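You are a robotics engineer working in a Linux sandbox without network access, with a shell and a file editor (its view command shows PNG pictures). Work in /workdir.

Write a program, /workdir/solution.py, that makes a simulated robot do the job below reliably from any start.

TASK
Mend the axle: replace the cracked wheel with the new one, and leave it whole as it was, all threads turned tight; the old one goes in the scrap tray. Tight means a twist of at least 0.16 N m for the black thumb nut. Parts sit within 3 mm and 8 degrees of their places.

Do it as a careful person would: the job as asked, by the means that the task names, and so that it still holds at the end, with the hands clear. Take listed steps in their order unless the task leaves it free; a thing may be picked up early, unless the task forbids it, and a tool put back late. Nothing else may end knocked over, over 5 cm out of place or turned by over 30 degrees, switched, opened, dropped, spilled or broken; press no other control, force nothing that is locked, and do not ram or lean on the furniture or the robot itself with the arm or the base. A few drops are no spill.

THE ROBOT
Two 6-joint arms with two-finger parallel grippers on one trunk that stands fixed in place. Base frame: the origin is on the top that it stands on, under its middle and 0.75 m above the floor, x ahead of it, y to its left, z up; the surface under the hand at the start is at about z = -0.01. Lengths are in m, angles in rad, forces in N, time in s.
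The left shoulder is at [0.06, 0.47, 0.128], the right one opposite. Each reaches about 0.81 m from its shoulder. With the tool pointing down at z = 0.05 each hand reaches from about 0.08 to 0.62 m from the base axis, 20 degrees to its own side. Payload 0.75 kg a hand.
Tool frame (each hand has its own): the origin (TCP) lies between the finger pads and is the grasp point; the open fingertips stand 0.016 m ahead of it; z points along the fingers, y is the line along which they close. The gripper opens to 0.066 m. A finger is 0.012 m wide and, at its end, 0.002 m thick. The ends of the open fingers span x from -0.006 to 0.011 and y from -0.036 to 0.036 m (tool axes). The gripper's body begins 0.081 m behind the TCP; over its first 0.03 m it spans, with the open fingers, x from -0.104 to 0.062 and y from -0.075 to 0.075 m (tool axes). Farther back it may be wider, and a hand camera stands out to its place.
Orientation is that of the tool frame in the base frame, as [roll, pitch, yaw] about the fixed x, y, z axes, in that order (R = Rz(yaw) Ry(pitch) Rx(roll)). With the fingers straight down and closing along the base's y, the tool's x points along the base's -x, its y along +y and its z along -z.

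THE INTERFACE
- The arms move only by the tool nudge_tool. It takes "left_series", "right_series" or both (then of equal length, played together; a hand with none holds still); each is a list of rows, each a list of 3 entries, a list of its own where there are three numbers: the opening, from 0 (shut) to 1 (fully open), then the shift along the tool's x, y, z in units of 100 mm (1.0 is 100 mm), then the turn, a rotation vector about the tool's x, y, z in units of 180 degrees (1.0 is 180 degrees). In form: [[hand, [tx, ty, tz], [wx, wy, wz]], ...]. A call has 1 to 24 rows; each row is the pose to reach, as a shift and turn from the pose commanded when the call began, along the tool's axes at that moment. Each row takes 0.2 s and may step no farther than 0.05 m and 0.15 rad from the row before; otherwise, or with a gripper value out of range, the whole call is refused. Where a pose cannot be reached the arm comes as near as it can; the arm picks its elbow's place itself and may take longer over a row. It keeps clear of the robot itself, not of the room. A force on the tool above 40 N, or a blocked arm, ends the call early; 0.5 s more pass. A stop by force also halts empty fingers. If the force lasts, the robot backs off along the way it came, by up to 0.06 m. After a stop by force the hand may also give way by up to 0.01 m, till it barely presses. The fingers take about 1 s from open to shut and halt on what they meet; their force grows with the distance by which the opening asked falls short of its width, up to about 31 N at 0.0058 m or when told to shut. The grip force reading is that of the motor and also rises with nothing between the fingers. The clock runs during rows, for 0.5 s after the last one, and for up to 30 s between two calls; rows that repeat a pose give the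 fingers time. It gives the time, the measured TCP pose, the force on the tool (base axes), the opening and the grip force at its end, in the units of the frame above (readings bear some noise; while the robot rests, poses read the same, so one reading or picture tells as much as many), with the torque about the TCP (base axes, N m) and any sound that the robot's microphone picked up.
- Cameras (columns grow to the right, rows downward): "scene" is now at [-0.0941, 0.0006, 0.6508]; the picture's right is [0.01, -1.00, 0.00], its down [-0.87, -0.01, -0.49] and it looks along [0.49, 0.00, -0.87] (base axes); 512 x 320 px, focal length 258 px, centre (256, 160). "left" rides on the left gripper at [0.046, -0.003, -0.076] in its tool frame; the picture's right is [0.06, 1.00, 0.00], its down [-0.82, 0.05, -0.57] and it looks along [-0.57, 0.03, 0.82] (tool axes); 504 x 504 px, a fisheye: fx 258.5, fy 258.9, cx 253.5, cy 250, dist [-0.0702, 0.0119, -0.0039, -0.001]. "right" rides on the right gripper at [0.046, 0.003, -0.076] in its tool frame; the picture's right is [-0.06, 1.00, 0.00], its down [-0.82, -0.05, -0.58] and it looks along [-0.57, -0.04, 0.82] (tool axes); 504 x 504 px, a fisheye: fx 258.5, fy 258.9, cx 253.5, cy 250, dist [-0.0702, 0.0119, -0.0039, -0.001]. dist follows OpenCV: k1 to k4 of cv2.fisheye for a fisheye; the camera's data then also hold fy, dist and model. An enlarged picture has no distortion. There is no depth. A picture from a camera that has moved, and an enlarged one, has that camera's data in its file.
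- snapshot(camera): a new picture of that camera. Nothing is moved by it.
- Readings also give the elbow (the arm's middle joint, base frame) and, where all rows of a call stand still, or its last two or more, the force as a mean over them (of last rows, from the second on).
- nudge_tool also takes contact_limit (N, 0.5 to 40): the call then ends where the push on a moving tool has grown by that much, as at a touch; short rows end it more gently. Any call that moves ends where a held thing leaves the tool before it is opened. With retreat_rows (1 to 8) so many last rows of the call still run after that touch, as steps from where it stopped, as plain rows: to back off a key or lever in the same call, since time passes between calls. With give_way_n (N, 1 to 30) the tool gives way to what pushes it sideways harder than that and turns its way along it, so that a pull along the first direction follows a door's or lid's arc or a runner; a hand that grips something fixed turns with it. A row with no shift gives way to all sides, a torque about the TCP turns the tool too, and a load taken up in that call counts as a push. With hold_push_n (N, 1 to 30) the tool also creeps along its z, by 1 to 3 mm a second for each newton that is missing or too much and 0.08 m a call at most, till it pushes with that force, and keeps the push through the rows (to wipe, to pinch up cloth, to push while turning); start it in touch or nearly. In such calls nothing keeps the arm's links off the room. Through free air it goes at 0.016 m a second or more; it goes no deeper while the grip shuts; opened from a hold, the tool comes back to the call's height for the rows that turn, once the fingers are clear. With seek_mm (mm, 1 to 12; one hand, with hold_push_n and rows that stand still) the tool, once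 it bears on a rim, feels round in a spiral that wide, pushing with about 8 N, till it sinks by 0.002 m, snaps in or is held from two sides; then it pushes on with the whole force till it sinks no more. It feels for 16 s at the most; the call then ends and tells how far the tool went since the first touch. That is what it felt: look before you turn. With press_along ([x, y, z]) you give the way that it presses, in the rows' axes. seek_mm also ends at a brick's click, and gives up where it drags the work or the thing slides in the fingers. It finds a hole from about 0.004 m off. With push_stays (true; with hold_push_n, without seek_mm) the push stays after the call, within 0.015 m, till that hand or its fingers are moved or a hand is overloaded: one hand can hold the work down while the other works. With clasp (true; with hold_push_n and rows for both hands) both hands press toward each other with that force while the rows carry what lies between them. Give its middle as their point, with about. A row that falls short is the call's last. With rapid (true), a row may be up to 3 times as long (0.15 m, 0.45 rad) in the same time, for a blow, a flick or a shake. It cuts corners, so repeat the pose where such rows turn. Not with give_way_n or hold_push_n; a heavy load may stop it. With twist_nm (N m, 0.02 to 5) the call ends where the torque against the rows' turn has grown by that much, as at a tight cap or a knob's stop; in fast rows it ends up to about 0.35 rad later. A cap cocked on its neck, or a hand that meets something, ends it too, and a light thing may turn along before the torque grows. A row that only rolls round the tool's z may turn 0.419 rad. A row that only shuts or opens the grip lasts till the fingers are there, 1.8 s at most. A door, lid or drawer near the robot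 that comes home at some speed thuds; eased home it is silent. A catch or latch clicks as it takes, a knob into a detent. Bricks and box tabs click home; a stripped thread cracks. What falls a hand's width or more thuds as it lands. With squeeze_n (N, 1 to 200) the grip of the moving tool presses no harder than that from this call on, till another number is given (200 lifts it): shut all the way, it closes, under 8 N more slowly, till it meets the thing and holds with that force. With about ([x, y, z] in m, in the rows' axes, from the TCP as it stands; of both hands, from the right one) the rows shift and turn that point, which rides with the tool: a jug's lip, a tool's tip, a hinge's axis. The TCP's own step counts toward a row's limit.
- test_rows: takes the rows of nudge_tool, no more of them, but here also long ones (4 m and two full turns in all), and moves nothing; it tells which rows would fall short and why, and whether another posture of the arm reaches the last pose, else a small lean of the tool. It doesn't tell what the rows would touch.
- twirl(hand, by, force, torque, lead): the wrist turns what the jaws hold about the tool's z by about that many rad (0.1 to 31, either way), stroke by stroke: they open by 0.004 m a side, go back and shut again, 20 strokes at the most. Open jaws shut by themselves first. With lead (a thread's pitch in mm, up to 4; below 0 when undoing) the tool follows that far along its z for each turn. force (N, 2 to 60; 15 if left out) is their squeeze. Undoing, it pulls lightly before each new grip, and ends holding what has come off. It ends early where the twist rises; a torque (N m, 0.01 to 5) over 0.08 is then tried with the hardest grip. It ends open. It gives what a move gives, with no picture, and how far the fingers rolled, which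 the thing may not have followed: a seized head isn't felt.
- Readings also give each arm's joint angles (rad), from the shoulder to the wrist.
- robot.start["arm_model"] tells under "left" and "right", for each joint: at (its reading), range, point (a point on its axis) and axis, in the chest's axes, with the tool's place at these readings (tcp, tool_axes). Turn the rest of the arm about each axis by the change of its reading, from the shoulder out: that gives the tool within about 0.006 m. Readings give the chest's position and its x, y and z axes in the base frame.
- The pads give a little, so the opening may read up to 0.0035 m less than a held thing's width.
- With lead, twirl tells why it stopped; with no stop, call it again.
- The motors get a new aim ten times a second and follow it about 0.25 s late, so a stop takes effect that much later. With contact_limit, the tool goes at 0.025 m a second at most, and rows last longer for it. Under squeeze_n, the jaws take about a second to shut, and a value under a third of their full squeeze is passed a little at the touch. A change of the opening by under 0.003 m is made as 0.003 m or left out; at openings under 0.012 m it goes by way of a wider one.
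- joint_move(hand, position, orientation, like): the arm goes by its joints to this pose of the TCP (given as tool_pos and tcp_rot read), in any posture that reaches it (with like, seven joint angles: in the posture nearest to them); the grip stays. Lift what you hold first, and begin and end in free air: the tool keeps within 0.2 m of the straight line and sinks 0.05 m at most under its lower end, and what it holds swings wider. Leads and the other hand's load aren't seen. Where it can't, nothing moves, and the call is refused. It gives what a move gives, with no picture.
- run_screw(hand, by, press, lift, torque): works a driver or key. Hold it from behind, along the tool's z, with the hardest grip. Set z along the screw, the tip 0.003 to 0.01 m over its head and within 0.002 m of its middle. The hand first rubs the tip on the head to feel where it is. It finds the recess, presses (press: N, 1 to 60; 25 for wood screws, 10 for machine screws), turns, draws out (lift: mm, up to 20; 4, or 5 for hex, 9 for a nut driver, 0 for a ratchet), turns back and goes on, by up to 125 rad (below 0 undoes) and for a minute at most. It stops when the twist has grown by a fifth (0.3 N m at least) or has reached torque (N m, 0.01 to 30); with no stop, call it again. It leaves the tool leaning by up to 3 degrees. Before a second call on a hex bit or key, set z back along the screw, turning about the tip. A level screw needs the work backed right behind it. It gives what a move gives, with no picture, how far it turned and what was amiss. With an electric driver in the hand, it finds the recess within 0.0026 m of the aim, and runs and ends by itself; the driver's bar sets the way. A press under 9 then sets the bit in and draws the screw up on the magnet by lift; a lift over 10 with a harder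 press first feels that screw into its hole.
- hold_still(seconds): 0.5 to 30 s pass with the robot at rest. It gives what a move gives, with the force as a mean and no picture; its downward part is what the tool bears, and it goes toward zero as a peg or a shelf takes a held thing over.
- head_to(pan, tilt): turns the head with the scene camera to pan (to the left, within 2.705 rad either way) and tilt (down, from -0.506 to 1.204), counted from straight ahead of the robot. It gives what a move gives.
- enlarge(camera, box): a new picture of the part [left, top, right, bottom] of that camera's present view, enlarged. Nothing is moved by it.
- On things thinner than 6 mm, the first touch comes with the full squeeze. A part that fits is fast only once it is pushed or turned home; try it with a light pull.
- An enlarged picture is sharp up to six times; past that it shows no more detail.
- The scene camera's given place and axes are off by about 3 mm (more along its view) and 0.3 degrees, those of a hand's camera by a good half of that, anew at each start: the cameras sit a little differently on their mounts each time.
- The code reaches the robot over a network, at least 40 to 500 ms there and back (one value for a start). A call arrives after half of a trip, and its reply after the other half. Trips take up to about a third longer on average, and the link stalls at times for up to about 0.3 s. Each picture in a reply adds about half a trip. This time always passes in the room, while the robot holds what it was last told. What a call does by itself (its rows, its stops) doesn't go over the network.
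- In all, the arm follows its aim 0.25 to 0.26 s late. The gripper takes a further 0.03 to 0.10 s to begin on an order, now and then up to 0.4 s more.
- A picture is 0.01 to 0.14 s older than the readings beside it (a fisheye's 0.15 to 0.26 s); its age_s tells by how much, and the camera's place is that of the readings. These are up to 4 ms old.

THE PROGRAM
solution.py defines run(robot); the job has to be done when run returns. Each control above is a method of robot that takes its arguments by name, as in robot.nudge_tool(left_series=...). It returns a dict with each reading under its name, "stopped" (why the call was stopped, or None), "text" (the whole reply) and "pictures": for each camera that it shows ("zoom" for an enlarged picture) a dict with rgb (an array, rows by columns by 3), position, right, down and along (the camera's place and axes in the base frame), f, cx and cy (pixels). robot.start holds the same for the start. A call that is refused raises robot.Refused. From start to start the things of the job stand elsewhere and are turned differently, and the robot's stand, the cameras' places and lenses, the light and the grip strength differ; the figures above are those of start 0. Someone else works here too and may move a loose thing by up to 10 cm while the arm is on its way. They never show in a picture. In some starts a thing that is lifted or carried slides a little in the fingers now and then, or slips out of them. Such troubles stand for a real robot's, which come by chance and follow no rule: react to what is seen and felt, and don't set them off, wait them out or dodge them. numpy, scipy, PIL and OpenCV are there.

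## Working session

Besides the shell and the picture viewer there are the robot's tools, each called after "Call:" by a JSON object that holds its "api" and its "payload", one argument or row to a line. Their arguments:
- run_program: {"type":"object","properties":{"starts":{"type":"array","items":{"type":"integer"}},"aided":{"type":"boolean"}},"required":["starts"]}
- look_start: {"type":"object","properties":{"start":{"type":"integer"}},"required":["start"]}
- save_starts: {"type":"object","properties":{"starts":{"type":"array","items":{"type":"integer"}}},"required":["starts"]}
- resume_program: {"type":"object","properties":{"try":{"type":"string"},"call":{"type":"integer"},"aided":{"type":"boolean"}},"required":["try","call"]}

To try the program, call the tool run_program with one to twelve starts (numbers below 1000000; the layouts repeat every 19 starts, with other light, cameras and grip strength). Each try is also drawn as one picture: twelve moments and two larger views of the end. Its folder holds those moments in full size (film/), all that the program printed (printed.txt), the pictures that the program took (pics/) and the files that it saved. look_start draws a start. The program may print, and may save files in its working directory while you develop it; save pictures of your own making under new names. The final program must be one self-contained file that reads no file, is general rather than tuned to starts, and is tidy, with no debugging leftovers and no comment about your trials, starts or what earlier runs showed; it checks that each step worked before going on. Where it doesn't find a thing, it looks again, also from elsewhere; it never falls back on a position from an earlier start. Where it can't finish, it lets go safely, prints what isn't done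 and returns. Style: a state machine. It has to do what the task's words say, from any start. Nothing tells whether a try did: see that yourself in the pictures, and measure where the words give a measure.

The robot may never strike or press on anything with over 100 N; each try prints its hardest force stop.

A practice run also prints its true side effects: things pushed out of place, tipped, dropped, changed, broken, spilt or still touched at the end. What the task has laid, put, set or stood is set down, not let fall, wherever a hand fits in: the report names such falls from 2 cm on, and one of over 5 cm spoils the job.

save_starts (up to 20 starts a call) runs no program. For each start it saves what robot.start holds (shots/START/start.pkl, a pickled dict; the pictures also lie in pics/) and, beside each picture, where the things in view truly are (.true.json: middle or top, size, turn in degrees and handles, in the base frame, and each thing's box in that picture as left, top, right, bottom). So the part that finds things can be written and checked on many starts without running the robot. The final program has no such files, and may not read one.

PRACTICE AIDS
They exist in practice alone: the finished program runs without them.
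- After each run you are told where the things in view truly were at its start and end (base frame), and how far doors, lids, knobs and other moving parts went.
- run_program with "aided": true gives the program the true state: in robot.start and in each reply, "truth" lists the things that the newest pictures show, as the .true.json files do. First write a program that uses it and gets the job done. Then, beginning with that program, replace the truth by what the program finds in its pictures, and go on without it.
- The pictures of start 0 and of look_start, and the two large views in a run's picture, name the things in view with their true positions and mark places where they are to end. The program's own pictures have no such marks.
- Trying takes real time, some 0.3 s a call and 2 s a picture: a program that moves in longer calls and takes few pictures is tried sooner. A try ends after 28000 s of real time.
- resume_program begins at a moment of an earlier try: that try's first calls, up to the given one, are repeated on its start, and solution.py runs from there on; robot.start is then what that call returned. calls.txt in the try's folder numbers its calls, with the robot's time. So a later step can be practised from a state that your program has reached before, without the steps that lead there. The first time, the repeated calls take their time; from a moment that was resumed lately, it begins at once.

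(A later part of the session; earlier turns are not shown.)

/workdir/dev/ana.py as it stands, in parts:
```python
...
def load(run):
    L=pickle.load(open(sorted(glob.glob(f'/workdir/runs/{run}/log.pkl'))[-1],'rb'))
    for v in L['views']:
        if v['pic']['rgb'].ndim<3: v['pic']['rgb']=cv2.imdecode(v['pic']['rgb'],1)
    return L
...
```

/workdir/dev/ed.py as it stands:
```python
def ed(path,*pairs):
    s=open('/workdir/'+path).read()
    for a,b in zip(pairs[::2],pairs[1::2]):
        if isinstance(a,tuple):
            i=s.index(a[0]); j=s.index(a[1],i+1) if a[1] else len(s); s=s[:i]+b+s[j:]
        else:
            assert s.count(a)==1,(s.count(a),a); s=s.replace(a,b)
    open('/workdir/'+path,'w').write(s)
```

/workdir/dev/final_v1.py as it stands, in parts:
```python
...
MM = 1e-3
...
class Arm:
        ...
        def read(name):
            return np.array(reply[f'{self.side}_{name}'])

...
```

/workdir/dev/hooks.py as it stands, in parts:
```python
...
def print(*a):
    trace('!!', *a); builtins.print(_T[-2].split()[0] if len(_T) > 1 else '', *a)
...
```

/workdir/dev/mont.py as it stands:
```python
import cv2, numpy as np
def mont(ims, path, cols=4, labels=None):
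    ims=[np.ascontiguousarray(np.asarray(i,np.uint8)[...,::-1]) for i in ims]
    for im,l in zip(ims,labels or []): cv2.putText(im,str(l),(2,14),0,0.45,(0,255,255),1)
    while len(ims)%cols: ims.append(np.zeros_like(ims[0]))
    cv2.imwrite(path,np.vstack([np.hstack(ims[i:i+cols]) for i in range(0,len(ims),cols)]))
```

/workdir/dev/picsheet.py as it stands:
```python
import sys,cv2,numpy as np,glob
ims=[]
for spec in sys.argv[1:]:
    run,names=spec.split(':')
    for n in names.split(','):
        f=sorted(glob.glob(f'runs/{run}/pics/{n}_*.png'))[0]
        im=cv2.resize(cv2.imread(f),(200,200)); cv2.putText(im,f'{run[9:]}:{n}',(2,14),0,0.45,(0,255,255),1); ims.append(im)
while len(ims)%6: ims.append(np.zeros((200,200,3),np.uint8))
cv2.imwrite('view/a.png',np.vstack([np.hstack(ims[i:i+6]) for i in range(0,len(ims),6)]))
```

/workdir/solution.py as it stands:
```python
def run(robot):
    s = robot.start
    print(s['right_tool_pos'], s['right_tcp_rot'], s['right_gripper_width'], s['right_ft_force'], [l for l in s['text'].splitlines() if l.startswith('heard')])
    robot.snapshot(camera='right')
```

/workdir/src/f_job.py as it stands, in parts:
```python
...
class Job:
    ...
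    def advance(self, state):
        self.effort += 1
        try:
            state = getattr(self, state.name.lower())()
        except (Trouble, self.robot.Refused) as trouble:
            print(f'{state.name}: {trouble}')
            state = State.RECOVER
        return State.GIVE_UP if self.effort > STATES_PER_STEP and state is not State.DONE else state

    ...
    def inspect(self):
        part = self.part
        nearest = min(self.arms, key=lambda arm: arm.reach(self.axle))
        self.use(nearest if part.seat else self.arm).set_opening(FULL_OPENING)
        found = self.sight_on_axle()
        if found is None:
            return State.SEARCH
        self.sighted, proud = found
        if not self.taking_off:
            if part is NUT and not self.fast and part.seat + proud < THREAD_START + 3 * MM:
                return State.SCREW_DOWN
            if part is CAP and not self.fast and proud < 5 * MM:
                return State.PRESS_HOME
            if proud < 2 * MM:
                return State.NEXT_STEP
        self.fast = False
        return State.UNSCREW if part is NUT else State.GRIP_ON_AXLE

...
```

```bash
cd /workdir && python - <<'E'
exec(open('dev/ed.py').read())
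ed('src/f_job.py', '''            if proud < 2 * MM:
''','''            if proud < 3 * MM:
''','''        except (Trouble, self.robot.Refused) as trouble:
''','''        except (Trouble, self.robot.Refused, ValueError) as trouble:    # ValueError: a fit has broken down
''')
import random
random.seed(77)
used=set(range(200))|{17711,74706,8371,33532,15555,65037,99840,59015,61998,85505,49856,27619,12402,64044,3815,51193,56823,79718,376,91304,58477,35008,94673,30084}
out=[]
for k in list(range(19))+list(range(19)):
    n=random.randrange(6000,50000)*19+k
    out.append(n)
print(out)
E
cat src/*.py > solution.py; awk 'length>120{print FILENAME": "FNR": "length}' solution.py; python -c "import solution" && diff solution.py dev/final_v1.py; cp solution.py dev/final_v2.py
```

```text
[428678, 519803, 359691, 413443, 354468, 257265, 477989, 706997, 808686, 875225, 410125, 295138, 806182, 899283, 937227, 737367, 117037, 462591, 149320, 733039, 329005, 352110, 745696, 597820, 341701, 526762, 514299, 260061, 222556, 800081, 438189, 778898, 698814, 369241, 394911, 352694, 203507, 214813]
1014c1014
<         except (Trouble, self.robot.Refused, ValueError) as trouble:    # ValueError: a fit has broken down
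---
>         except (Trouble, self.robot.Refused) as trouble:
1332c1332
<             if proud < 3 * MM:
---
>             if proud < 2 * MM:
```

Call:
{"api": "run_program", "payload": {
  "starts": [428678,519803,359691,413443,354468,257265,477989,706997,808686,875225]
}}

```text
start 428678: the program ran to its end; ended at 1326 s after 766 calls; force stops 0; side effects: none; picture: runs/044_start428678/film.png
truly, at the start (base frame, m): new wheel middle [0.363, 0.14, 0.012], turned 133.0 degrees; red dust shield middle [0.267, -0.027, 0.098], turned -98.0 degrees; black thumb nut middle [0.267, -0.027, 0.12], turned -98.0 degrees; blue axle cap middle [0.267, -0.027, 0.14], turned -98.0 degrees; cracked wheel middle [0.267, -0.027, 0.072], turned -98.0 degrees; scrap tray top [0.234, -0.217, -0.005], turned -116.0 degrees; scrap tray middle [0.234, -0.217, 0.007], turned -116.0 degrees; wheel leaflet middle [0.631, 0.058, 0.124], turned -89.0 degrees
truly, at the end (base frame, m): new wheel middle [0.267, -0.026, 0.072], turned 116.0 degrees; red dust shield middle [0.266, -0.026, 0.098], turned -10.0 degrees; steel spacer middle [0.267, -0.026, 0.107], turned -92.0 degrees; black thumb nut middle [0.267, -0.027, 0.12], turned 50.0 degrees; blue axle cap middle [0.267, -0.027, 0.14], turned -92.0 degrees; cracked wheel middle [0.233, -0.224, 0.016], turned -109.0 degrees; scrap tray top [0.234, -0.217, -0.005], turned -116.0 degrees; scrap tray middle [0.234, -0.217, 0.007], turned -116.0 degrees
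PICK_UP: the fingers closed to 0 mm instead of 42 mm

start 519803: the program ran to its end; ended at 1075 s after 726 calls; force stops 0; side effects: none; picture: runs/044_start519803/film.png
truly, at the start (base frame, m): new wheel middle [0.122, 0.295, 0.015], turned 64.0 degrees; red dust shield middle [0.189, 0.013, 0.1], turned -78.0 degrees; black thumb nut middle [0.189, 0.013, 0.122], turned -78.0 degrees; blue axle cap middle [0.189, 0.013, 0.142], turned -78.0 degrees; cracked wheel middle [0.189, 0.013, 0.075], turned -78.0 degrees; scrap tray top [0.195, -0.204, -0.002], turned -100.0 degrees; scrap tray middle [0.195, -0.204, 0.01], turned -100.0 degrees; wheel leaflet middle [0.55, 0.034, 0.126], turned -73.0 degrees
truly, at the end (base frame, m): new wheel middle [0.189, 0.013, 0.075], turned -85.0 degrees; red dust shield middle [0.189, 0.013, 0.1], turned -79.0 degrees; steel spacer middle [0.188, 0.014, 0.11], turned -81.0 degrees; black thumb nut middle [0.189, 0.013, 0.122], turned -23.0 degrees; blue axle cap middle [0.189, 0.013, 0.142], turned -82.0 degrees; cracked wheel middle [0.194, -0.202, 0.019], turned -90.0 degrees; scrap tray top [0.195, -0.204, -0.002], turned -100.0 degrees; scrap tray middle [0.195, -0.204, 0.01], turned -100.0 degrees; wheel leaflet middle [0.55, 0.034, 0.126], turned -73.0 degrees

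start 359691: the program ran to its end; ended at 1237 s after 717 calls; force stops 0; side effects: none; picture: runs/044_start359691/film.png
truly, at the start (base frame, m): new wheel middle [0.2, 0.182, 0.013], turned -1.0 degrees; red dust shield middle [0.271, 0.037, 0.099], turned -82.0 degrees; black thumb nut middle [0.271, 0.037, 0.121], turned -82.0 degrees; blue axle cap middle [0.271, 0.037, 0.141], turned -82.0 degrees; cracked wheel middle [0.271, 0.037, 0.073], turned -82.0 degrees; scrap tray top [0.352, -0.258, -0.004], turned -80.0 degrees; scrap tray middle [0.352, -0.258, 0.008], turned -80.0 degrees
truly, at the end (base frame, m): new wheel middle [0.271, 0.037, 0.073], turned 0.0 degrees; red dust shield middle [0.27, 0.036, 0.099], turned -80.0 degrees; steel spacer middle [0.271, 0.036, 0.108], turned -87.0 degrees; black thumb nut middle [0.271, 0.037, 0.121], turned 72.0 degrees; blue axle cap middle [0.271, 0.037, 0.141], turned -85.0 degrees; cracked wheel middle [0.348, -0.261, 0.017], turned -114.0 degrees; scrap tray top [0.352, -0.258, -0.004], turned -80.0 degrees; scrap tray middle [0.352, -0.258, 0.008], turned -80.0 degrees

start 413443: the program ran to its end; ended at 1458 s after 768 calls; force stops 0; side effects: none; picture: runs/044_start413443/film.png
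truly, at the start (base frame, m): new wheel middle [0.329, 0.234, 0.017], turned -119.0 degrees; red dust shield middle [0.218, 0.042, 0.103], turned -84.0 degrees; black thumb nut middle [0.218, 0.042, 0.125], turned -84.0 degrees; blue axle cap middle [0.218, 0.042, 0.145], turned -84.0 degrees; cracked wheel middle [0.218, 0.042, 0.077], turned -84.0 degrees; scrap tray top [0.375, -0.242, 0.0], turned -116.0 degrees; scrap tray middle [0.375, -0.242, 0.012], turned -116.0 degrees; wheel leaflet middle [0.595, 0.079, 0.129], turned -84.0 degrees
truly, at the end (base frame, m): new wheel middle [0.218, 0.042, 0.077], turned -146.0 degrees; red dust shield middle [0.218, 0.042, 0.103], turned 172.0 degrees; steel spacer middle [0.218, 0.043, 0.112], turned -92.0 degrees; black thumb nut middle [0.218, 0.042, 0.125], turned 71.0 degrees; blue axle cap middle [0.218, 0.042, 0.145], turned -91.0 degrees; cracked wheel middle [0.371, -0.245, 0.021], turned -122.0 degrees; scrap tray top [0.375, -0.242, 0.0], turned -116.0 degrees; scrap tray middle [0.375, -0.242, 0.012], turned -116.0 degrees; wheel leaflet middle [0.595, 0.079, 0.129], turned -84.0 degrees
PUT_ON: the left hand has lost its hold

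start 354468: the program ran to its end; ended at 1523 s after 836 calls; force stops 0; side effects: none; picture: runs/044_start354468/film.png
truly, at the start (base frame, m): new wheel middle [0.312, 0.108, 0.013], turned 117.0 degrees; red dust shield middle [0.261, -0.032, 0.099], turned -88.0 degrees; black thumb nut middle [0.261, -0.032, 0.121], turned -88.0 degrees; blue axle cap middle [0.261, -0.032, 0.141], turned -88.0 degrees; cracked wheel middle [0.261, -0.032, 0.073], turned -88.0 degrees; scrap tray top [0.419, -0.269, -0.004], turned -78.0 degrees; scrap tray middle [0.419, -0.269, 0.008], turned -78.0 degrees; wheel leaflet middle [0.645, -0.035, 0.125], turned -87.0 degrees
truly, at the end (base frame, m): new wheel middle [0.312, 0.108, 0.013], turned 117.0 degrees; red dust shield middle [0.261, -0.032, 0.099], turned -88.0 degrees; steel spacer middle [0.531, -0.454, 0.002], turned -103.0 degrees; black thumb nut middle [0.39, -0.462, -0.001], turned -3.0 degrees; blue axle cap middle [0.081, -0.151, 0.0], turned -49.0 degrees; cracked wheel middle [0.261, -0.032, 0.073], turned -88.0 degrees; scrap tray top [0.419, -0.269, -0.004], turned -78.0 degrees; scrap tray middle [0.419, -0.269, 0.008], turned -78.0 degrees
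SET_ASIDE: the right hand has lost its hold
SEARCH: the spacer is not to be found
SEARCH: the spacer is not to be found
SEARCH: the spacer is not to be found
SEARCH: the spacer is not to be found
SEARCH: the spacer is not to be found
SEARCH: the spacer is not to be found
SEARCH: the spacer is not to be found
SEARCH: the spacer is not to be found
SEARCH: the spacer is not to be found
SEARCH: the spacer is not to be found
SEARCH: the spacer is not to be found
Not done: take off the spacer, take off the dust shield, take off the cracked wheel, put on the new wheel, put on the dust shield, put on the spacer, put on the thumb nut, put on the axle cap

start 257265: the program ran to its end; ended at 1124 s after 704 calls; force stops 0; side effects: none; picture: runs/044_start257265/film.png
truly, at the start (base frame, m): new wheel middle [0.365, 0.075, 0.019], turned -80.0 degrees; red dust shield middle [0.274, -0.076, 0.105], turned -92.0 degrees; black thumb nut middle [0.274, -0.076, 0.127], turned -92.0 degrees; blue axle cap middle [0.274, -0.076, 0.147], turned -92.0 degrees; cracked wheel middle [0.274, -0.076, 0.079], turned -92.0 degrees; scrap tray top [0.32, -0.361, 0.002], turned -106.0 degrees; scrap tray middle [0.32, -0.361, 0.014], turned -106.0 degrees; wheel leaflet middle [0.619, -0.137, 0.131], turned -99.0 degrees
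truly, at the end (base frame, m): new wheel middle [0.274, -0.076, 0.079], turned -96.0 degrees; red dust shield middle [0.274, -0.076, 0.105], turned -104.0 degrees; steel spacer middle [0.274, -0.077, 0.114], turned -95.0 degrees; black thumb nut middle [0.274, -0.076, 0.127], turned 53.0 degrees; blue axle cap middle [0.274, -0.076, 0.147], turned -98.0 degrees; cracked wheel middle [0.321, -0.361, 0.023], turned -131.0 degrees; scrap tray top [0.32, -0.361, 0.002], turned -106.0 degrees; scrap tray middle [0.32, -0.361, 0.014], turned -106.0 degrees; wheel leaflet middle [0.619, -0.137, 0.131], turned -99.0 degrees

start 477989: the program ran to its end; ended at 1071 s after 718 calls; force stops 0; side effects: none; picture: runs/044_start477989/film.png
truly, at the start (base frame, m): new wheel middle [0.184, 0.157, 0.012], turned -142.0 degrees; red dust shield middle [0.186, -0.074, 0.098], turned -90.0 degrees; steel spacer middle [0.186, -0.074, 0.107], turned -90.0 degrees; black thumb nut middle [0.186, -0.074, 0.12], turned -90.0 degrees; blue axle cap middle [0.186, -0.074, 0.14], turned -90.0 degrees; cracked wheel middle [0.186, -0.074, 0.072], turned -90.0 degrees; scrap tray top [0.293, -0.307, -0.005], turned -100.0 degrees; scrap tray middle [0.293, -0.307, 0.007], turned -100.0 degrees; wheel leaflet middle [0.548, -0.089, 0.124], turned -89.0 degrees
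truly, at the end (base frame, m): new wheel middle [0.187, -0.074, 0.072], turned -151.0 degrees; red dust shield middle [0.186, -0.074, 0.098], turned -92.0 degrees; steel spacer middle [0.186, -0.075, 0.107], turned -85.0 degrees; black thumb nut middle [0.186, -0.074, 0.12], turned 58.0 degrees; blue axle cap middle [0.186, -0.074, 0.14], turned -85.0 degrees; cracked wheel middle [0.288, -0.307, 0.016], turned -128.0 degrees; scrap tray top [0.293, -0.307, -0.005], turned -100.0 degrees; scrap tray middle [0.293, -0.307, 0.007], turned -100.0 degrees; wheel leaflet middle [0.548, -0.089, 0.124], turned -89.0 degrees

start 706997: the program ran to its end; ended at 1081 s after 730 calls; force stops 0; side effects: none; picture: runs/044_start706997/film.png
truly, at the start (base frame, m): new wheel middle [0.273, 0.278, 0.013], turned -121.0 degrees; red dust shield middle [0.218, -0.013, 0.098], turned -94.0 degrees; black thumb nut middle [0.218, -0.013, 0.12], turned -94.0 degrees; blue axle cap middle [0.218, -0.013, 0.141], turned -94.0 degrees; cracked wheel middle [0.218, -0.013, 0.073], turned -94.0 degrees; scrap tray top [0.249, -0.298, -0.004], turned -84.0 degrees; scrap tray middle [0.249, -0.298, 0.008], turned -84.0 degrees; wheel leaflet middle [0.562, 0.06, 0.125], turned -85.0 degrees
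truly, at the end (base frame, m): new wheel middle [0.217, -0.013, 0.073], turned -150.0 degrees; red dust shield middle [0.217, -0.013, 0.098], turned -95.0 degrees; steel spacer middle [0.218, -0.014, 0.108], turned -95.0 degrees; black thumb nut middle [0.218, -0.013, 0.12], turned 83.0 degrees; blue axle cap middle [0.218, -0.013, 0.141], turned -88.0 degrees; cracked wheel middle [0.249, -0.296, 0.017], turned -122.0 degrees; scrap tray top [0.249, -0.298, -0.004], turned -84.0 degrees; scrap tray middle [0.249, -0.298, 0.008], turned -84.0 degrees; wheel leaflet middle [0.562, 0.06, 0.125], turned -85.0 degrees

start 808686: the program ran to its end; ended at 1238 s after 723 calls; force stops 0; side effects: none; picture: runs/044_start808686/film.png
truly, at the start (base frame, m): new wheel middle [0.262, 0.169, 0.016], turned 1.0 degrees; red dust shield middle [0.295, 0.038, 0.101], turned -83.0 degrees; black thumb nut middle [0.295, 0.038, 0.123], turned -83.0 degrees; blue axle cap middle [0.295, 0.038, 0.143], turned -83.0 degrees; cracked wheel middle [0.295, 0.038, 0.076], turned -83.0 degrees; scrap tray top [0.277, -0.23, -0.001], turned -76.0 degrees; scrap tray middle [0.277, -0.23, 0.011], turned -76.0 degrees; wheel leaflet middle [0.643, 0.1, 0.127], turned -75.0 degrees
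truly, at the end (base frame, m): new wheel middle [0.295, 0.039, 0.076], turned -66.0 degrees; red dust shield middle [0.295, 0.039, 0.101], turned -78.0 degrees; steel spacer middle [0.295, 0.038, 0.111], turned -84.0 degrees; black thumb nut middle [0.295, 0.038, 0.123], turned 68.0 degrees; blue axle cap middle [0.295, 0.038, 0.143], turned -84.0 degrees; cracked wheel middle [0.274, -0.228, 0.02], turned -101.0 degrees; scrap tray top [0.277, -0.23, -0.001], turned -76.0 degrees; scrap tray middle [0.277, -0.23, 0.011], turned -76.0 degrees

start 875225: the program ran to its end; ended at 1244 s after 717 calls; force stops 0; side effects: none; picture: runs/044_start875225/film.png
truly, at the start (base frame, m): new wheel middle [0.284, 0.242, 0.015], turned 138.0 degrees; red dust shield middle [0.251, -0.027, 0.1], turned -103.0 degrees; black thumb nut middle [0.251, -0.027, 0.122], turned -103.0 degrees; blue axle cap middle [0.251, -0.027, 0.142], turned -103.0 degrees; cracked wheel middle [0.251, -0.027, 0.075], turned -103.0 degrees; scrap tray top [0.185, -0.242, -0.002], turned -95.0 degrees; scrap tray middle [0.185, -0.242, 0.01], turned -95.0 degrees; wheel leaflet middle [0.592, -0.101, 0.126], turned -104.0 degrees
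truly, at the end (base frame, m): new wheel middle [0.251, -0.028, 0.075], turned 113.0 degrees; red dust shield middle [0.251, -0.027, 0.1], turned -101.0 degrees; steel spacer middle [0.251, -0.027, 0.11], turned -91.0 degrees; black thumb nut middle [0.251, -0.027, 0.122], turned 48.0 degrees; blue axle cap middle [0.251, -0.027, 0.142], turned -104.0 degrees; cracked wheel middle [0.186, -0.246, 0.019], turned -110.0 degrees; scrap tray top [0.185, -0.242, -0.002], turned -95.0 degrees; scrap tray middle [0.185, -0.242, 0.01], turned -95.0 degrees; wheel leaflet middle [0.592, -0.101, 0.126], turned -104.0 degrees
```

```bash
cd /workdir && python - <<'E'
import pickle,glob,numpy as np
rows=[]
for f in sorted(glob.glob('runs/03[2-5]*/log.pkl')):
    L=pickle.load(open(f,'rb'))
    y0=None; seq=[]
    for v in L['views']:
        t=v['truth'].get('black thumb nut')
        if t is None: continue
        key=[k for k in t if 'turn' in k or 'yaw' in k][0]
        if y0 is None: y0=t[key]
        if v['tag']=='INSPECT thumb nut': seq.append(round((t[key]-y0)%360))
    if len(seq)>=3: rows.append((seq[-2],seq[-1],f[5:17]))
print(' '.join(f'{a}>{b}' for a,b,_ in sorted(rows)))
E
for r in 519803 354468 413443; do echo == $r; grep -v nudge runs/044_start$r/calls.txt | awk '$1>150{printf "%s%s ", $1, substr($4,1,1)}' | cut -c1-330; echo; ls runs/044_start$r/pics | grep png | tail -n +32 | tr '\n' ' ' | sed 's/.png//g;s/_zoom//g;s/_right/r/g;s/_left/l/g' | cut -c1-330; echo; done
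```

```text
136>123 139>129 139>140 140>140 141>142 141>142 142>144 143>142 143>143 143>144 143>145 143>145 145>146 145>147 146>146 146>146 146>146 146>146 148>148 148>148 148>149 148>149 149>148 149>148 149>149 149>151 149>151 149>153 149>154 150>149 150>151 151>153 152>152 152>156 153>141 153>153 154>142 155>154 155>157 157>158 159>160 180>180 203>204
== 519803
173e 176e 199e 203e 225e 228e 246e 251e 265e 270e 290e 294e 312s 315s 337s 344s 353s 357s 361e 411e 415e 424e 428e 433e 467e 472e 482e 485e 489e 519e 523e 533e 536e 540e 567e 653e 657e 669e 672e 677e 701e 723e 

204 208 232 236 260 263 282 287 302 308 328 333 352r 355r 378r 385l 395l 399l 403 454 459 468 472 477 512 518 528 531 535 566 570 581 584 588 616 706 710 722 726 731 755 777 

== 354468
156e 161e 182e 186e 201e 211e 213e 215e 217e 220s 222s 224s 227s 229s 231s 232s 236e 241e 246e 251e 257e 263e 270e 272e 274e 276e 279s 281s 283s 286s 288s 290s 291s 295e 300e 302e 307e 313e 319e 326e 328e 330e 332e 335s 337s 339s 342s 344s 346s 347s 351e 353e 358e 364e 370e 375e 382e 384e 386e 388e 391s 393s 395s 398s 400s 402s 

185 191 213 218 234 245 247 249 251 254r 257r 259r 262l 264l 266l 267_scene 271 276 282 287 294 300 308 310 312 314 317r 319r 322r 325l 327l 329l 330_scene 334 339 341 347 353 360 367 369 371 373 376r 379r 381r 384l 386l 388l 389_scene 393 395 400 407 413 418 426 428 430 432 435r 437r 439r 442l 444l 447l 448_scene 452 457 459 46

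== 413443
175e 179e 199e 203e 217e 221e 241e 246e 260e 264e 284e 288e 312s 315s 336s 342s 352s 359e 361e 363e 365e 368s 370s 372s 375s 377s 379s 380s 384s 393s 396s 401e 453e 457e 468e 471e 473e 517e 521e 532e 536e 538e 570e 574e 586e 589e 592e 616e 703e 707e 718e 721e 727e 746e 765e 

209 214 235 239 254 259 280 285 300 304 325 330 355r 358r 380r 387l 397l 405 407 409 411 414l 416l 418l 422r 424r 426r 427_scene 431l 440l 443l 448 502 506 518 521 523 568 572 584 588 590 623 627 639 642 645 670 761 765 776 779 786 805 824 
```

```bash
cd /workdir && python - <<'E'
import pickle,glob,numpy as np
for f in sorted(glob.glob('runs/03[2-5]*/log.pkl')):
    L=pickle.load(open(f,'rb'))
    S=[]
    for n,name,kw,rep,tag,stack in L['log']:
        t=[t for t in rep.get('truth') or [] if t['name']=='black thumb nut']
        if not t or n not in L['poses']: continue
        key=[k for k in t[0] if 'turn' in k or 'yaw' in k][0]
        if tag.startswith(('SCREW','TIGHT')): S.append((tag[:5],stack,t[0][key],L['poses'][n][4][2]))
    if not S: continue
    d=(S[-1][2]-S[0][2]+180)%360-180
    if d<-5 or '132' in f or '133' in f:
        print(f[5:17],'first',[(s[1].split('/')[-2][:5],int(s[2])) for s in S[:14] if 'grip/' in s[1] or s is S[0]])
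        print('   last',' '.join(f"{s[1].split('/')[-1][:4]}:{int(s[2])}:{s[3]:.2f}" for s in S[-17:]))
E
```

```text
034_start115 first [('trave', 58), ('grip', 58)]
   last roll:64:-0.11 corr:64:-0.01 set_:64:0.01 roll:63:0.19 roll:62:0.22 roll:60:0.26 roll:58:0.30 roll:57:0.27 roll:55:0.26 roll:53:0.38 roll:52:0.32 roll:50:0.38 roll:48:0.36 roll:47:0.37 roll:45:0.39 rela:45:0.10 set_:45:0.01
034_start123 first [('trave', 50), ('grip', 50)]
   last corr:57:-0.04 corr:57:-0.04 set_:57:-0.13 roll:57:0.20 roll:54:0.20 roll:53:0.24 roll:52:0.27 roll:50:0.30 roll:48:0.32 roll:46:0.30 roll:45:0.35 roll:43:0.34 roll:41:0.38 roll:40:0.40 roll:38:0.39 rela:38:0.02 set_:38:-0.01
035_start131 first [('trave', 64), ('grip', 64)]
   last rela:69:-0.09 roll:63:-0.31 rela:63:-0.29 set_:63:-0.05 roll:63:0.08 corr:63:0.08 corr:63:0.05 set_:63:0.00 roll:62:0.27 roll:60:0.32 roll:59:0.36 roll:57:0.34 roll:56:0.37 roll:54:0.37 roll:52:0.39 rela:52:-0.05 set_:52:-0.10
035_start132 first [('trave', 126), ('grip', 126)]
   last roll:76:-0.07 corr:76:-0.05 set_:76:-0.10 rela:76:0.03 roll:-27:0.09 roll:-131:0.17 roll:130:-0.37 rela:130:-0.26 set_:130:-0.10 roll:130:-0.08 set_:130:0.04 roll:130:0.37 roll:128:0.40 roll:127:0.54 roll:127:0.53 rela:127:-0.30 set_:127:-0.11
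035_start133 first [('trave', 50), ('grip', 50)]
   last set_:3:0.07 rela:3:0.02 roll:-100:0.08 roll:156:0.12 roll:59:-0.28 rela:59:-0.13 set_:58:0.00 roll:58:-0.07 corr:58:-0.08 set_:58:0.08 roll:58:0.32 roll:56:0.32 roll:55:0.35 roll:53:0.35 roll:51:0.32 rela:51:-0.08 set_:51:0.00
035_start138 first [('trave', 47), ('grip', 47)]
   last roll:51:-0.09 corr:51:-0.02 corr:51:-0.05 corr:51:-0.03 corr:51:-0.02 set_:51:0.03 roll:50:0.19 roll:48:0.27 roll:47:0.26 roll:45:0.31 roll:43:0.28 roll:42:0.31 roll:40:0.32 roll:39:0.38 roll:37:0.36 rela:37:0.06 set_:37:0.03
```

```bash
cd /workdir && python dev/picsheet.py 044_start354468:234,254,257,271,276,282,287,294,300,334,339,341 && python - <<'E'
import cv2,numpy as np
a=cv2.imread('view/a.png'); s=cv2.imread('runs/044_start354468/pics/267_scene.png'); r=cv2.imread('runs/044_start354468/pics/257_right.png')
cv2.imwrite('view/a.png',np.vstack([a,np.hstack([cv2.resize(s,(740,460)),cv2.resize(r,(460,460))])]))
E
sed -n '201,211p' runs/044_start354468/calls.txt | tr '\n' ';'; sed -n '643,653p' runs/044_start519803/calls.txt | tr '\n' ';'
cat > solution.py <<'E'
def run(robot):
    s = robot.start
    print([(s[k + '_moment'], s[k + '_gripper_width']) for k in ('left', 'right')])
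E
```

```text
201 341.3 s enlarge;202 346.9 s nudge_tool;203 347.9 s nudge_tool;204 349.9 s nudge_tool;205 350.6 s nudge_tool;206 352.4 s nudge_tool;207 354.2 s nudge_tool;208 355.8 s nudge_tool;209 357.4 s nudge_tool;210 362.8 s nudge_tool;211 362.8 s enlarge;643 981.1 s nudge_tool;644 982.2 s nudge_tool;645 983.4 s nudge_tool;646 984.6 s nudge_tool;647 985.7 s nudge_tool;648 987.1 s nudge_tool;649 988.5 s nudge_tool;650 990.0 s nudge_tool;651 991.4 s nudge_tool;652 992.8 s nudge_tool;653 992.8 s enlarge;
```

View /workdir/view/a.png

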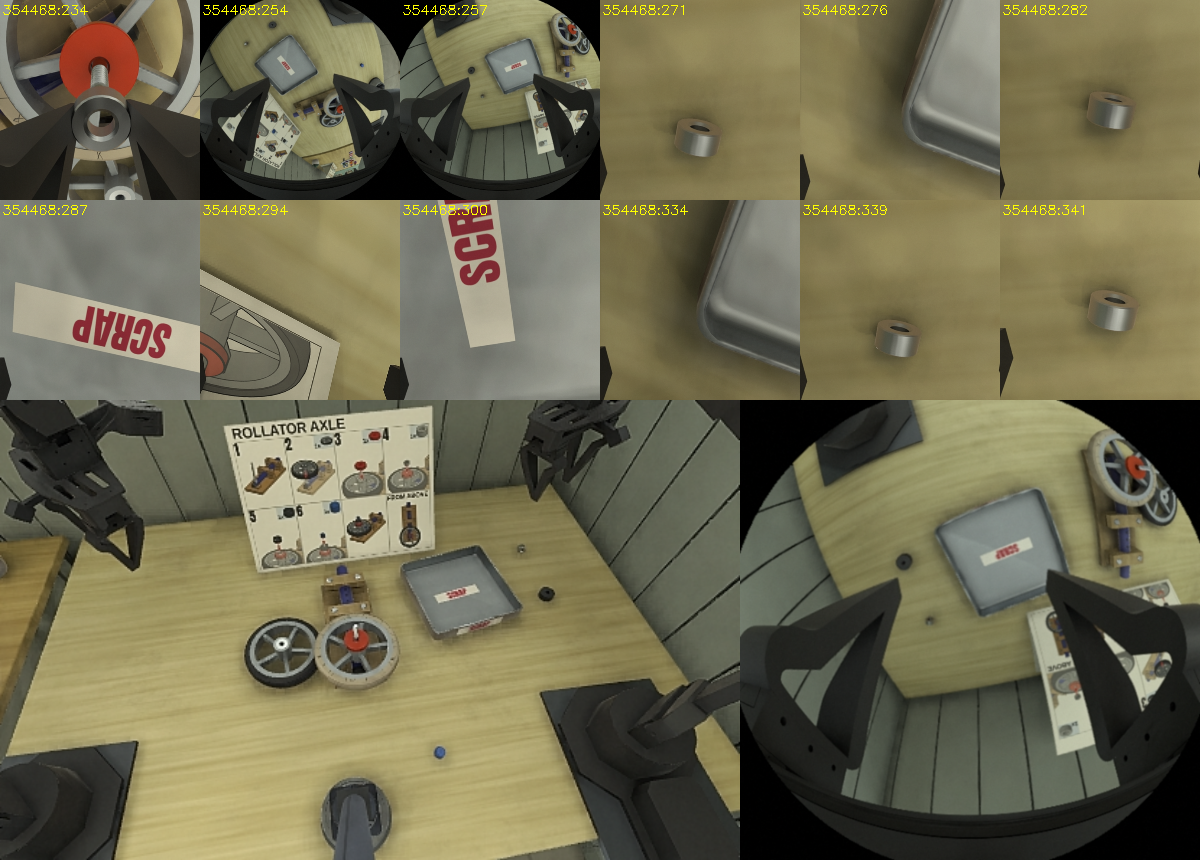

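Call:
{"api": "resume_program", "payload": {
  "try": "044_start519803",
  "call": 647
}}

```text
start 519803: the program ran to its end; ended at 986 s after 0 calls; force stops 0; side effects: rw nut is still touched; picture: runs/045_start519803/film.png
truly, at the start (base frame, m): new wheel middle [0.122, 0.295, 0.015], turned 64.0 degrees; red dust shield middle [0.189, 0.013, 0.1], turned -78.0 degrees; black thumb nut middle [0.189, 0.013, 0.122], turned -78.0 degrees; blue axle cap middle [0.189, 0.013, 0.142], turned -78.0 degrees; cracked wheel middle [0.189, 0.013, 0.075], turned -78.0 degrees; scrap tray top [0.195, -0.204, -0.002], turned -100.0 degrees; scrap tray middle [0.195, -0.204, 0.01], turned -100.0 degrees; wheel leaflet middle [0.55, 0.034, 0.126], turned -73.0 degrees
truly, at the end (base frame, m): new wheel middle [0.189, 0.013, 0.075], turned -85.0 degrees; red dust shield middle [0.189, 0.013, 0.1], turned -79.0 degrees; black thumb nut middle [0.189, 0.013, 0.122], turned -23.0 degrees; blue axle cap middle [0.266, 0.212, 0.001], turned -55.0 degrees; cracked wheel middle [0.194, -0.202, 0.019], turned -90.0 degrees; scrap tray top [0.195, -0.204, -0.002], turned -100.0 degrees; scrap tray middle [0.195, -0.204, 0.01], turned -100.0 degrees; wheel leaflet middle [0.55, 0.034, 0.126], turned -73.0 degrees
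[([-0.01, -0.12, 0.39], 0.0307), ([-0.02, 0.09, 0.02], 0.0355)]
```

```bash
cd /workdir && cat dev/ana.py | tail -n +6 | cut -c1-220; python - <<'E'
import pickle
s=pickle.load(open('shots/0/start.pkl','rb'))
print(s['arm_model']['right']['range'])
E
```

```text
np.set_printoptions(precision=2, suppress=True, linewidth=200)
def load(run):
    L=pickle.load(open(sorted(glob.glob(f'/workdir/runs/{run}/log.pkl'))[-1],'rb'))
    for v in L['views']:
        if v['pic']['rgb'].ndim<3: v['pic']['rgb']=cv2.imdecode(v['pic']['rgb'],1)
    return L
def up(p): return np.ascontiguousarray((p['rgb'] if isinstance(p,dict) else p)[::-1,::-1,::-1]).astype(np.uint8)
def mkview(v): return View(v['pic'],v['pos'],v['axes'])
def draw(view, items, scale=1, rgb=None):
    im = cv2.resize(np.clip(view.image if rgb is None else rgb,0,255).astype(np.uint8), None, fx=scale, fy=scale, interpolation=cv2.INTER_CUBIC)
    c,_=cv2.findContours(cv2.resize((view.clear<0.5).astype(np.uint8),None,fx=scale,fy=scale),cv2.RETR_LIST,cv2.CHAIN_APPROX_SIMPLE); cv2.drawContours(im,c,-1,(255,0,255),1)
    for shape, base, axis in items:
        P,T,F = outline(view, shape, base, axis, 7)
        for u in (view.project(P) + .5) * scale - .5:
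            if np.abs(u).max() < 5000: cv2.circle(im, tuple(np.round(u * 16).astype(int)), 8, (0, 255, 0), -1, cv2.LINE_AA, 4)
    return up(im)
def rd(rep,h): return np.array(rep[h+'_tool_pos']), Rotation.from_euler('xyz',rep[h+'_tcp_rot']).as_matrix()
COL=[(0,0,220),(0,160,0),(220,0,0),(0,160,220),(200,0,200),(100,100,100)]
def plot(series,W=1500,H=240,grid=None,title=''):
    S=np.array(series,float); lo,hi=np.nanmin(S),np.nanmax(S); im=np.full((H,W,3),255,np.uint8)
    Y=lambda y:H-5-(y-lo)/(hi-lo+1e-9)*(H-10)
    if grid:
        for g in np.arange(np.ceil(lo/grid),hi/grid)*grid:
            cv2.line(im,(0,int(Y(g))),(W,int(Y(g))),(0,0,0) if abs(g)<1e-9 else (220,220,220)); cv2.putText(im,'%g'%g,(W-30,int(Y(g))),0,0.35,(0,0,0))
    for s,c in zip(S,COL):
        pts=np.c_[np.arange(len(s))*(W-35)/len(s)+3,Y(s)].astype(np.int32); cv2.polylines(im,[pts],False,c,1,cv2.LINE_AA)
        for q in pts: cv2.circle(im,tuple(int(x) for x in q),1,c,-1)
    cv2.putText(im,title,(5,12),0,0.45,(0,0,0)); im[-1]=0
    return im
def mkview(v):
    p,R=v['pose']; cam=Camera(v['pic'],R.T@(v['pos']-p),v['axes']@R)
    return View(v['pic'],v['pos'],v['axes'],clear_of_hand(cam,v['pic']['rgb'].shape[:2],v['width']))
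def ringmap(view,base,axis,rs,hs,part=None):
    x=unit((view.position-base)-axis*((view.position-base)@axis)); F=np.array([x,np.cross(axis,x),axis])
    a=np.linspace(-np.pi,np.pi,120,endpoint=False) if part is None else np.linspace(-part,part,60)
    out=np.zeros((len(hs),len(rs)))
    for i,h in enumerate(hs):
        P=base+np.stack(np.broadcast_arrays(rs[:,None]*np.cos(a),rs[:,None]*np.sin(a),h),-1)@F*MM
        T=np.broadcast_to(np.c_[-np.sin(a),np.cos(a),0*a]@F,P.shape)
        px,al,ac=outline_pixels(view,P.reshape(-1,3),T.reshape(-1,3)); px=px.reshape(len(rs),-1,2); ac=ac.reshape(px.shape)
        g=np.linalg.norm(sample(view.image,px+.5*ac)-sample(view.image,px-.5*ac),axis=-1); out[i]=(g/(g+8)).mean(1)
    from scipy.ndimage import maximum_filter
    pk=np.argwhere((out==maximum_filter(out,9))); pk=sorted(pk,key=lambda q:-out[tuple(q)])[:7]
    return [(round(float(rs[j]),1),round(float(hs[i]),1),round(float(out[i,j]),2)) for i,j in pk]
import json
def shot(n):
    st=pickle.load(open(f'/workdir/shots/{n}/start.pkl','rb')); T={}
    for c in('scene','left','right'):
        d=json.load(open(f'/workdir/shots/{n}/pics/000_{c}.true.json')); d=d if isinstance(d,list) else d.get('things',d)
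        T.update({t['name']:t for t in d if 'centre' in t})
    class Rb: start=st
    return Rb,T
def topimg(im): return np.ascontiguousarray(np.clip(im,0,255)[::-1,::-1,::-1]).astype(np.uint8)
def gpx(p): c=(np.asarray(p)[:2]-CORNER)/CELL; return int(GRID.shape[1]-1-c[1]),int(GRID.shape[0]-1-c[0])

def ck(L,n=None):
    import io,zlib,base64
    P={p.name:p for p in (OLD_WHEEL,NEW_WHEEL,SHIELD,SPACER,NUT,CAP)}
    class U(pickle.Unpickler):
        def persistent_load(s,k): return None if k=='robot' else np.zeros((504,504,3)) if k=='rgb' else P.get(k) or globals()[k]
    k=max(c for c in L['cks'] if n is None or c<=n)
    return U(io.BytesIO(zlib.decompress(base64.b64decode(L['cks'][k][2])))).load()
PARTS={p.name:p for p in (OLD_WHEEL,NEW_WHEEL,SHIELD,SPACER,NUT,CAP)}
TRUE={'cracked wheel':OLD_WHEEL,'new wheel':NEW_WHEEL,'red dust shield':SHIELD,'steel spacer':SPACER,'black thumb nut':NUT,'blue axle cap':CAP}
def offset(L):
    t=[t for t in L['start']['truth'] if t['name']=='cracked wheel'][0]
    return ck(L).axle-(np.array(t['centre'])-0.021*UP)
def truths(L,v,off):
    return {TRUE[k]:np.r_[t['centre'][:2],t['foot_top_z'][0]]+off for k,t in v['truth'].items() if k in TRUE}
def scene_view(r,job,k=1):
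    f=sorted(glob.glob(f'/workdir/runs/{r}/pics/*scene.png')); f=[x for x in f if not x.endswith('/000_scene.png')][k-1]
    d=json.load(open(f[:-4]+'.json')); d['rgb']=cv2.imread(f)[...,::-1]
    return View(d,np.array(d['position'])+job.head_shift,camera_axes(d))
[[-3.05433, 3.05433], [-1.81514, 1.22173], [0.0, 0.0], [0.03491, 3.10669], [-3.05433, 3.05433], [-1.8326, 2.19911], [-3.05433, 3.05433]]
```

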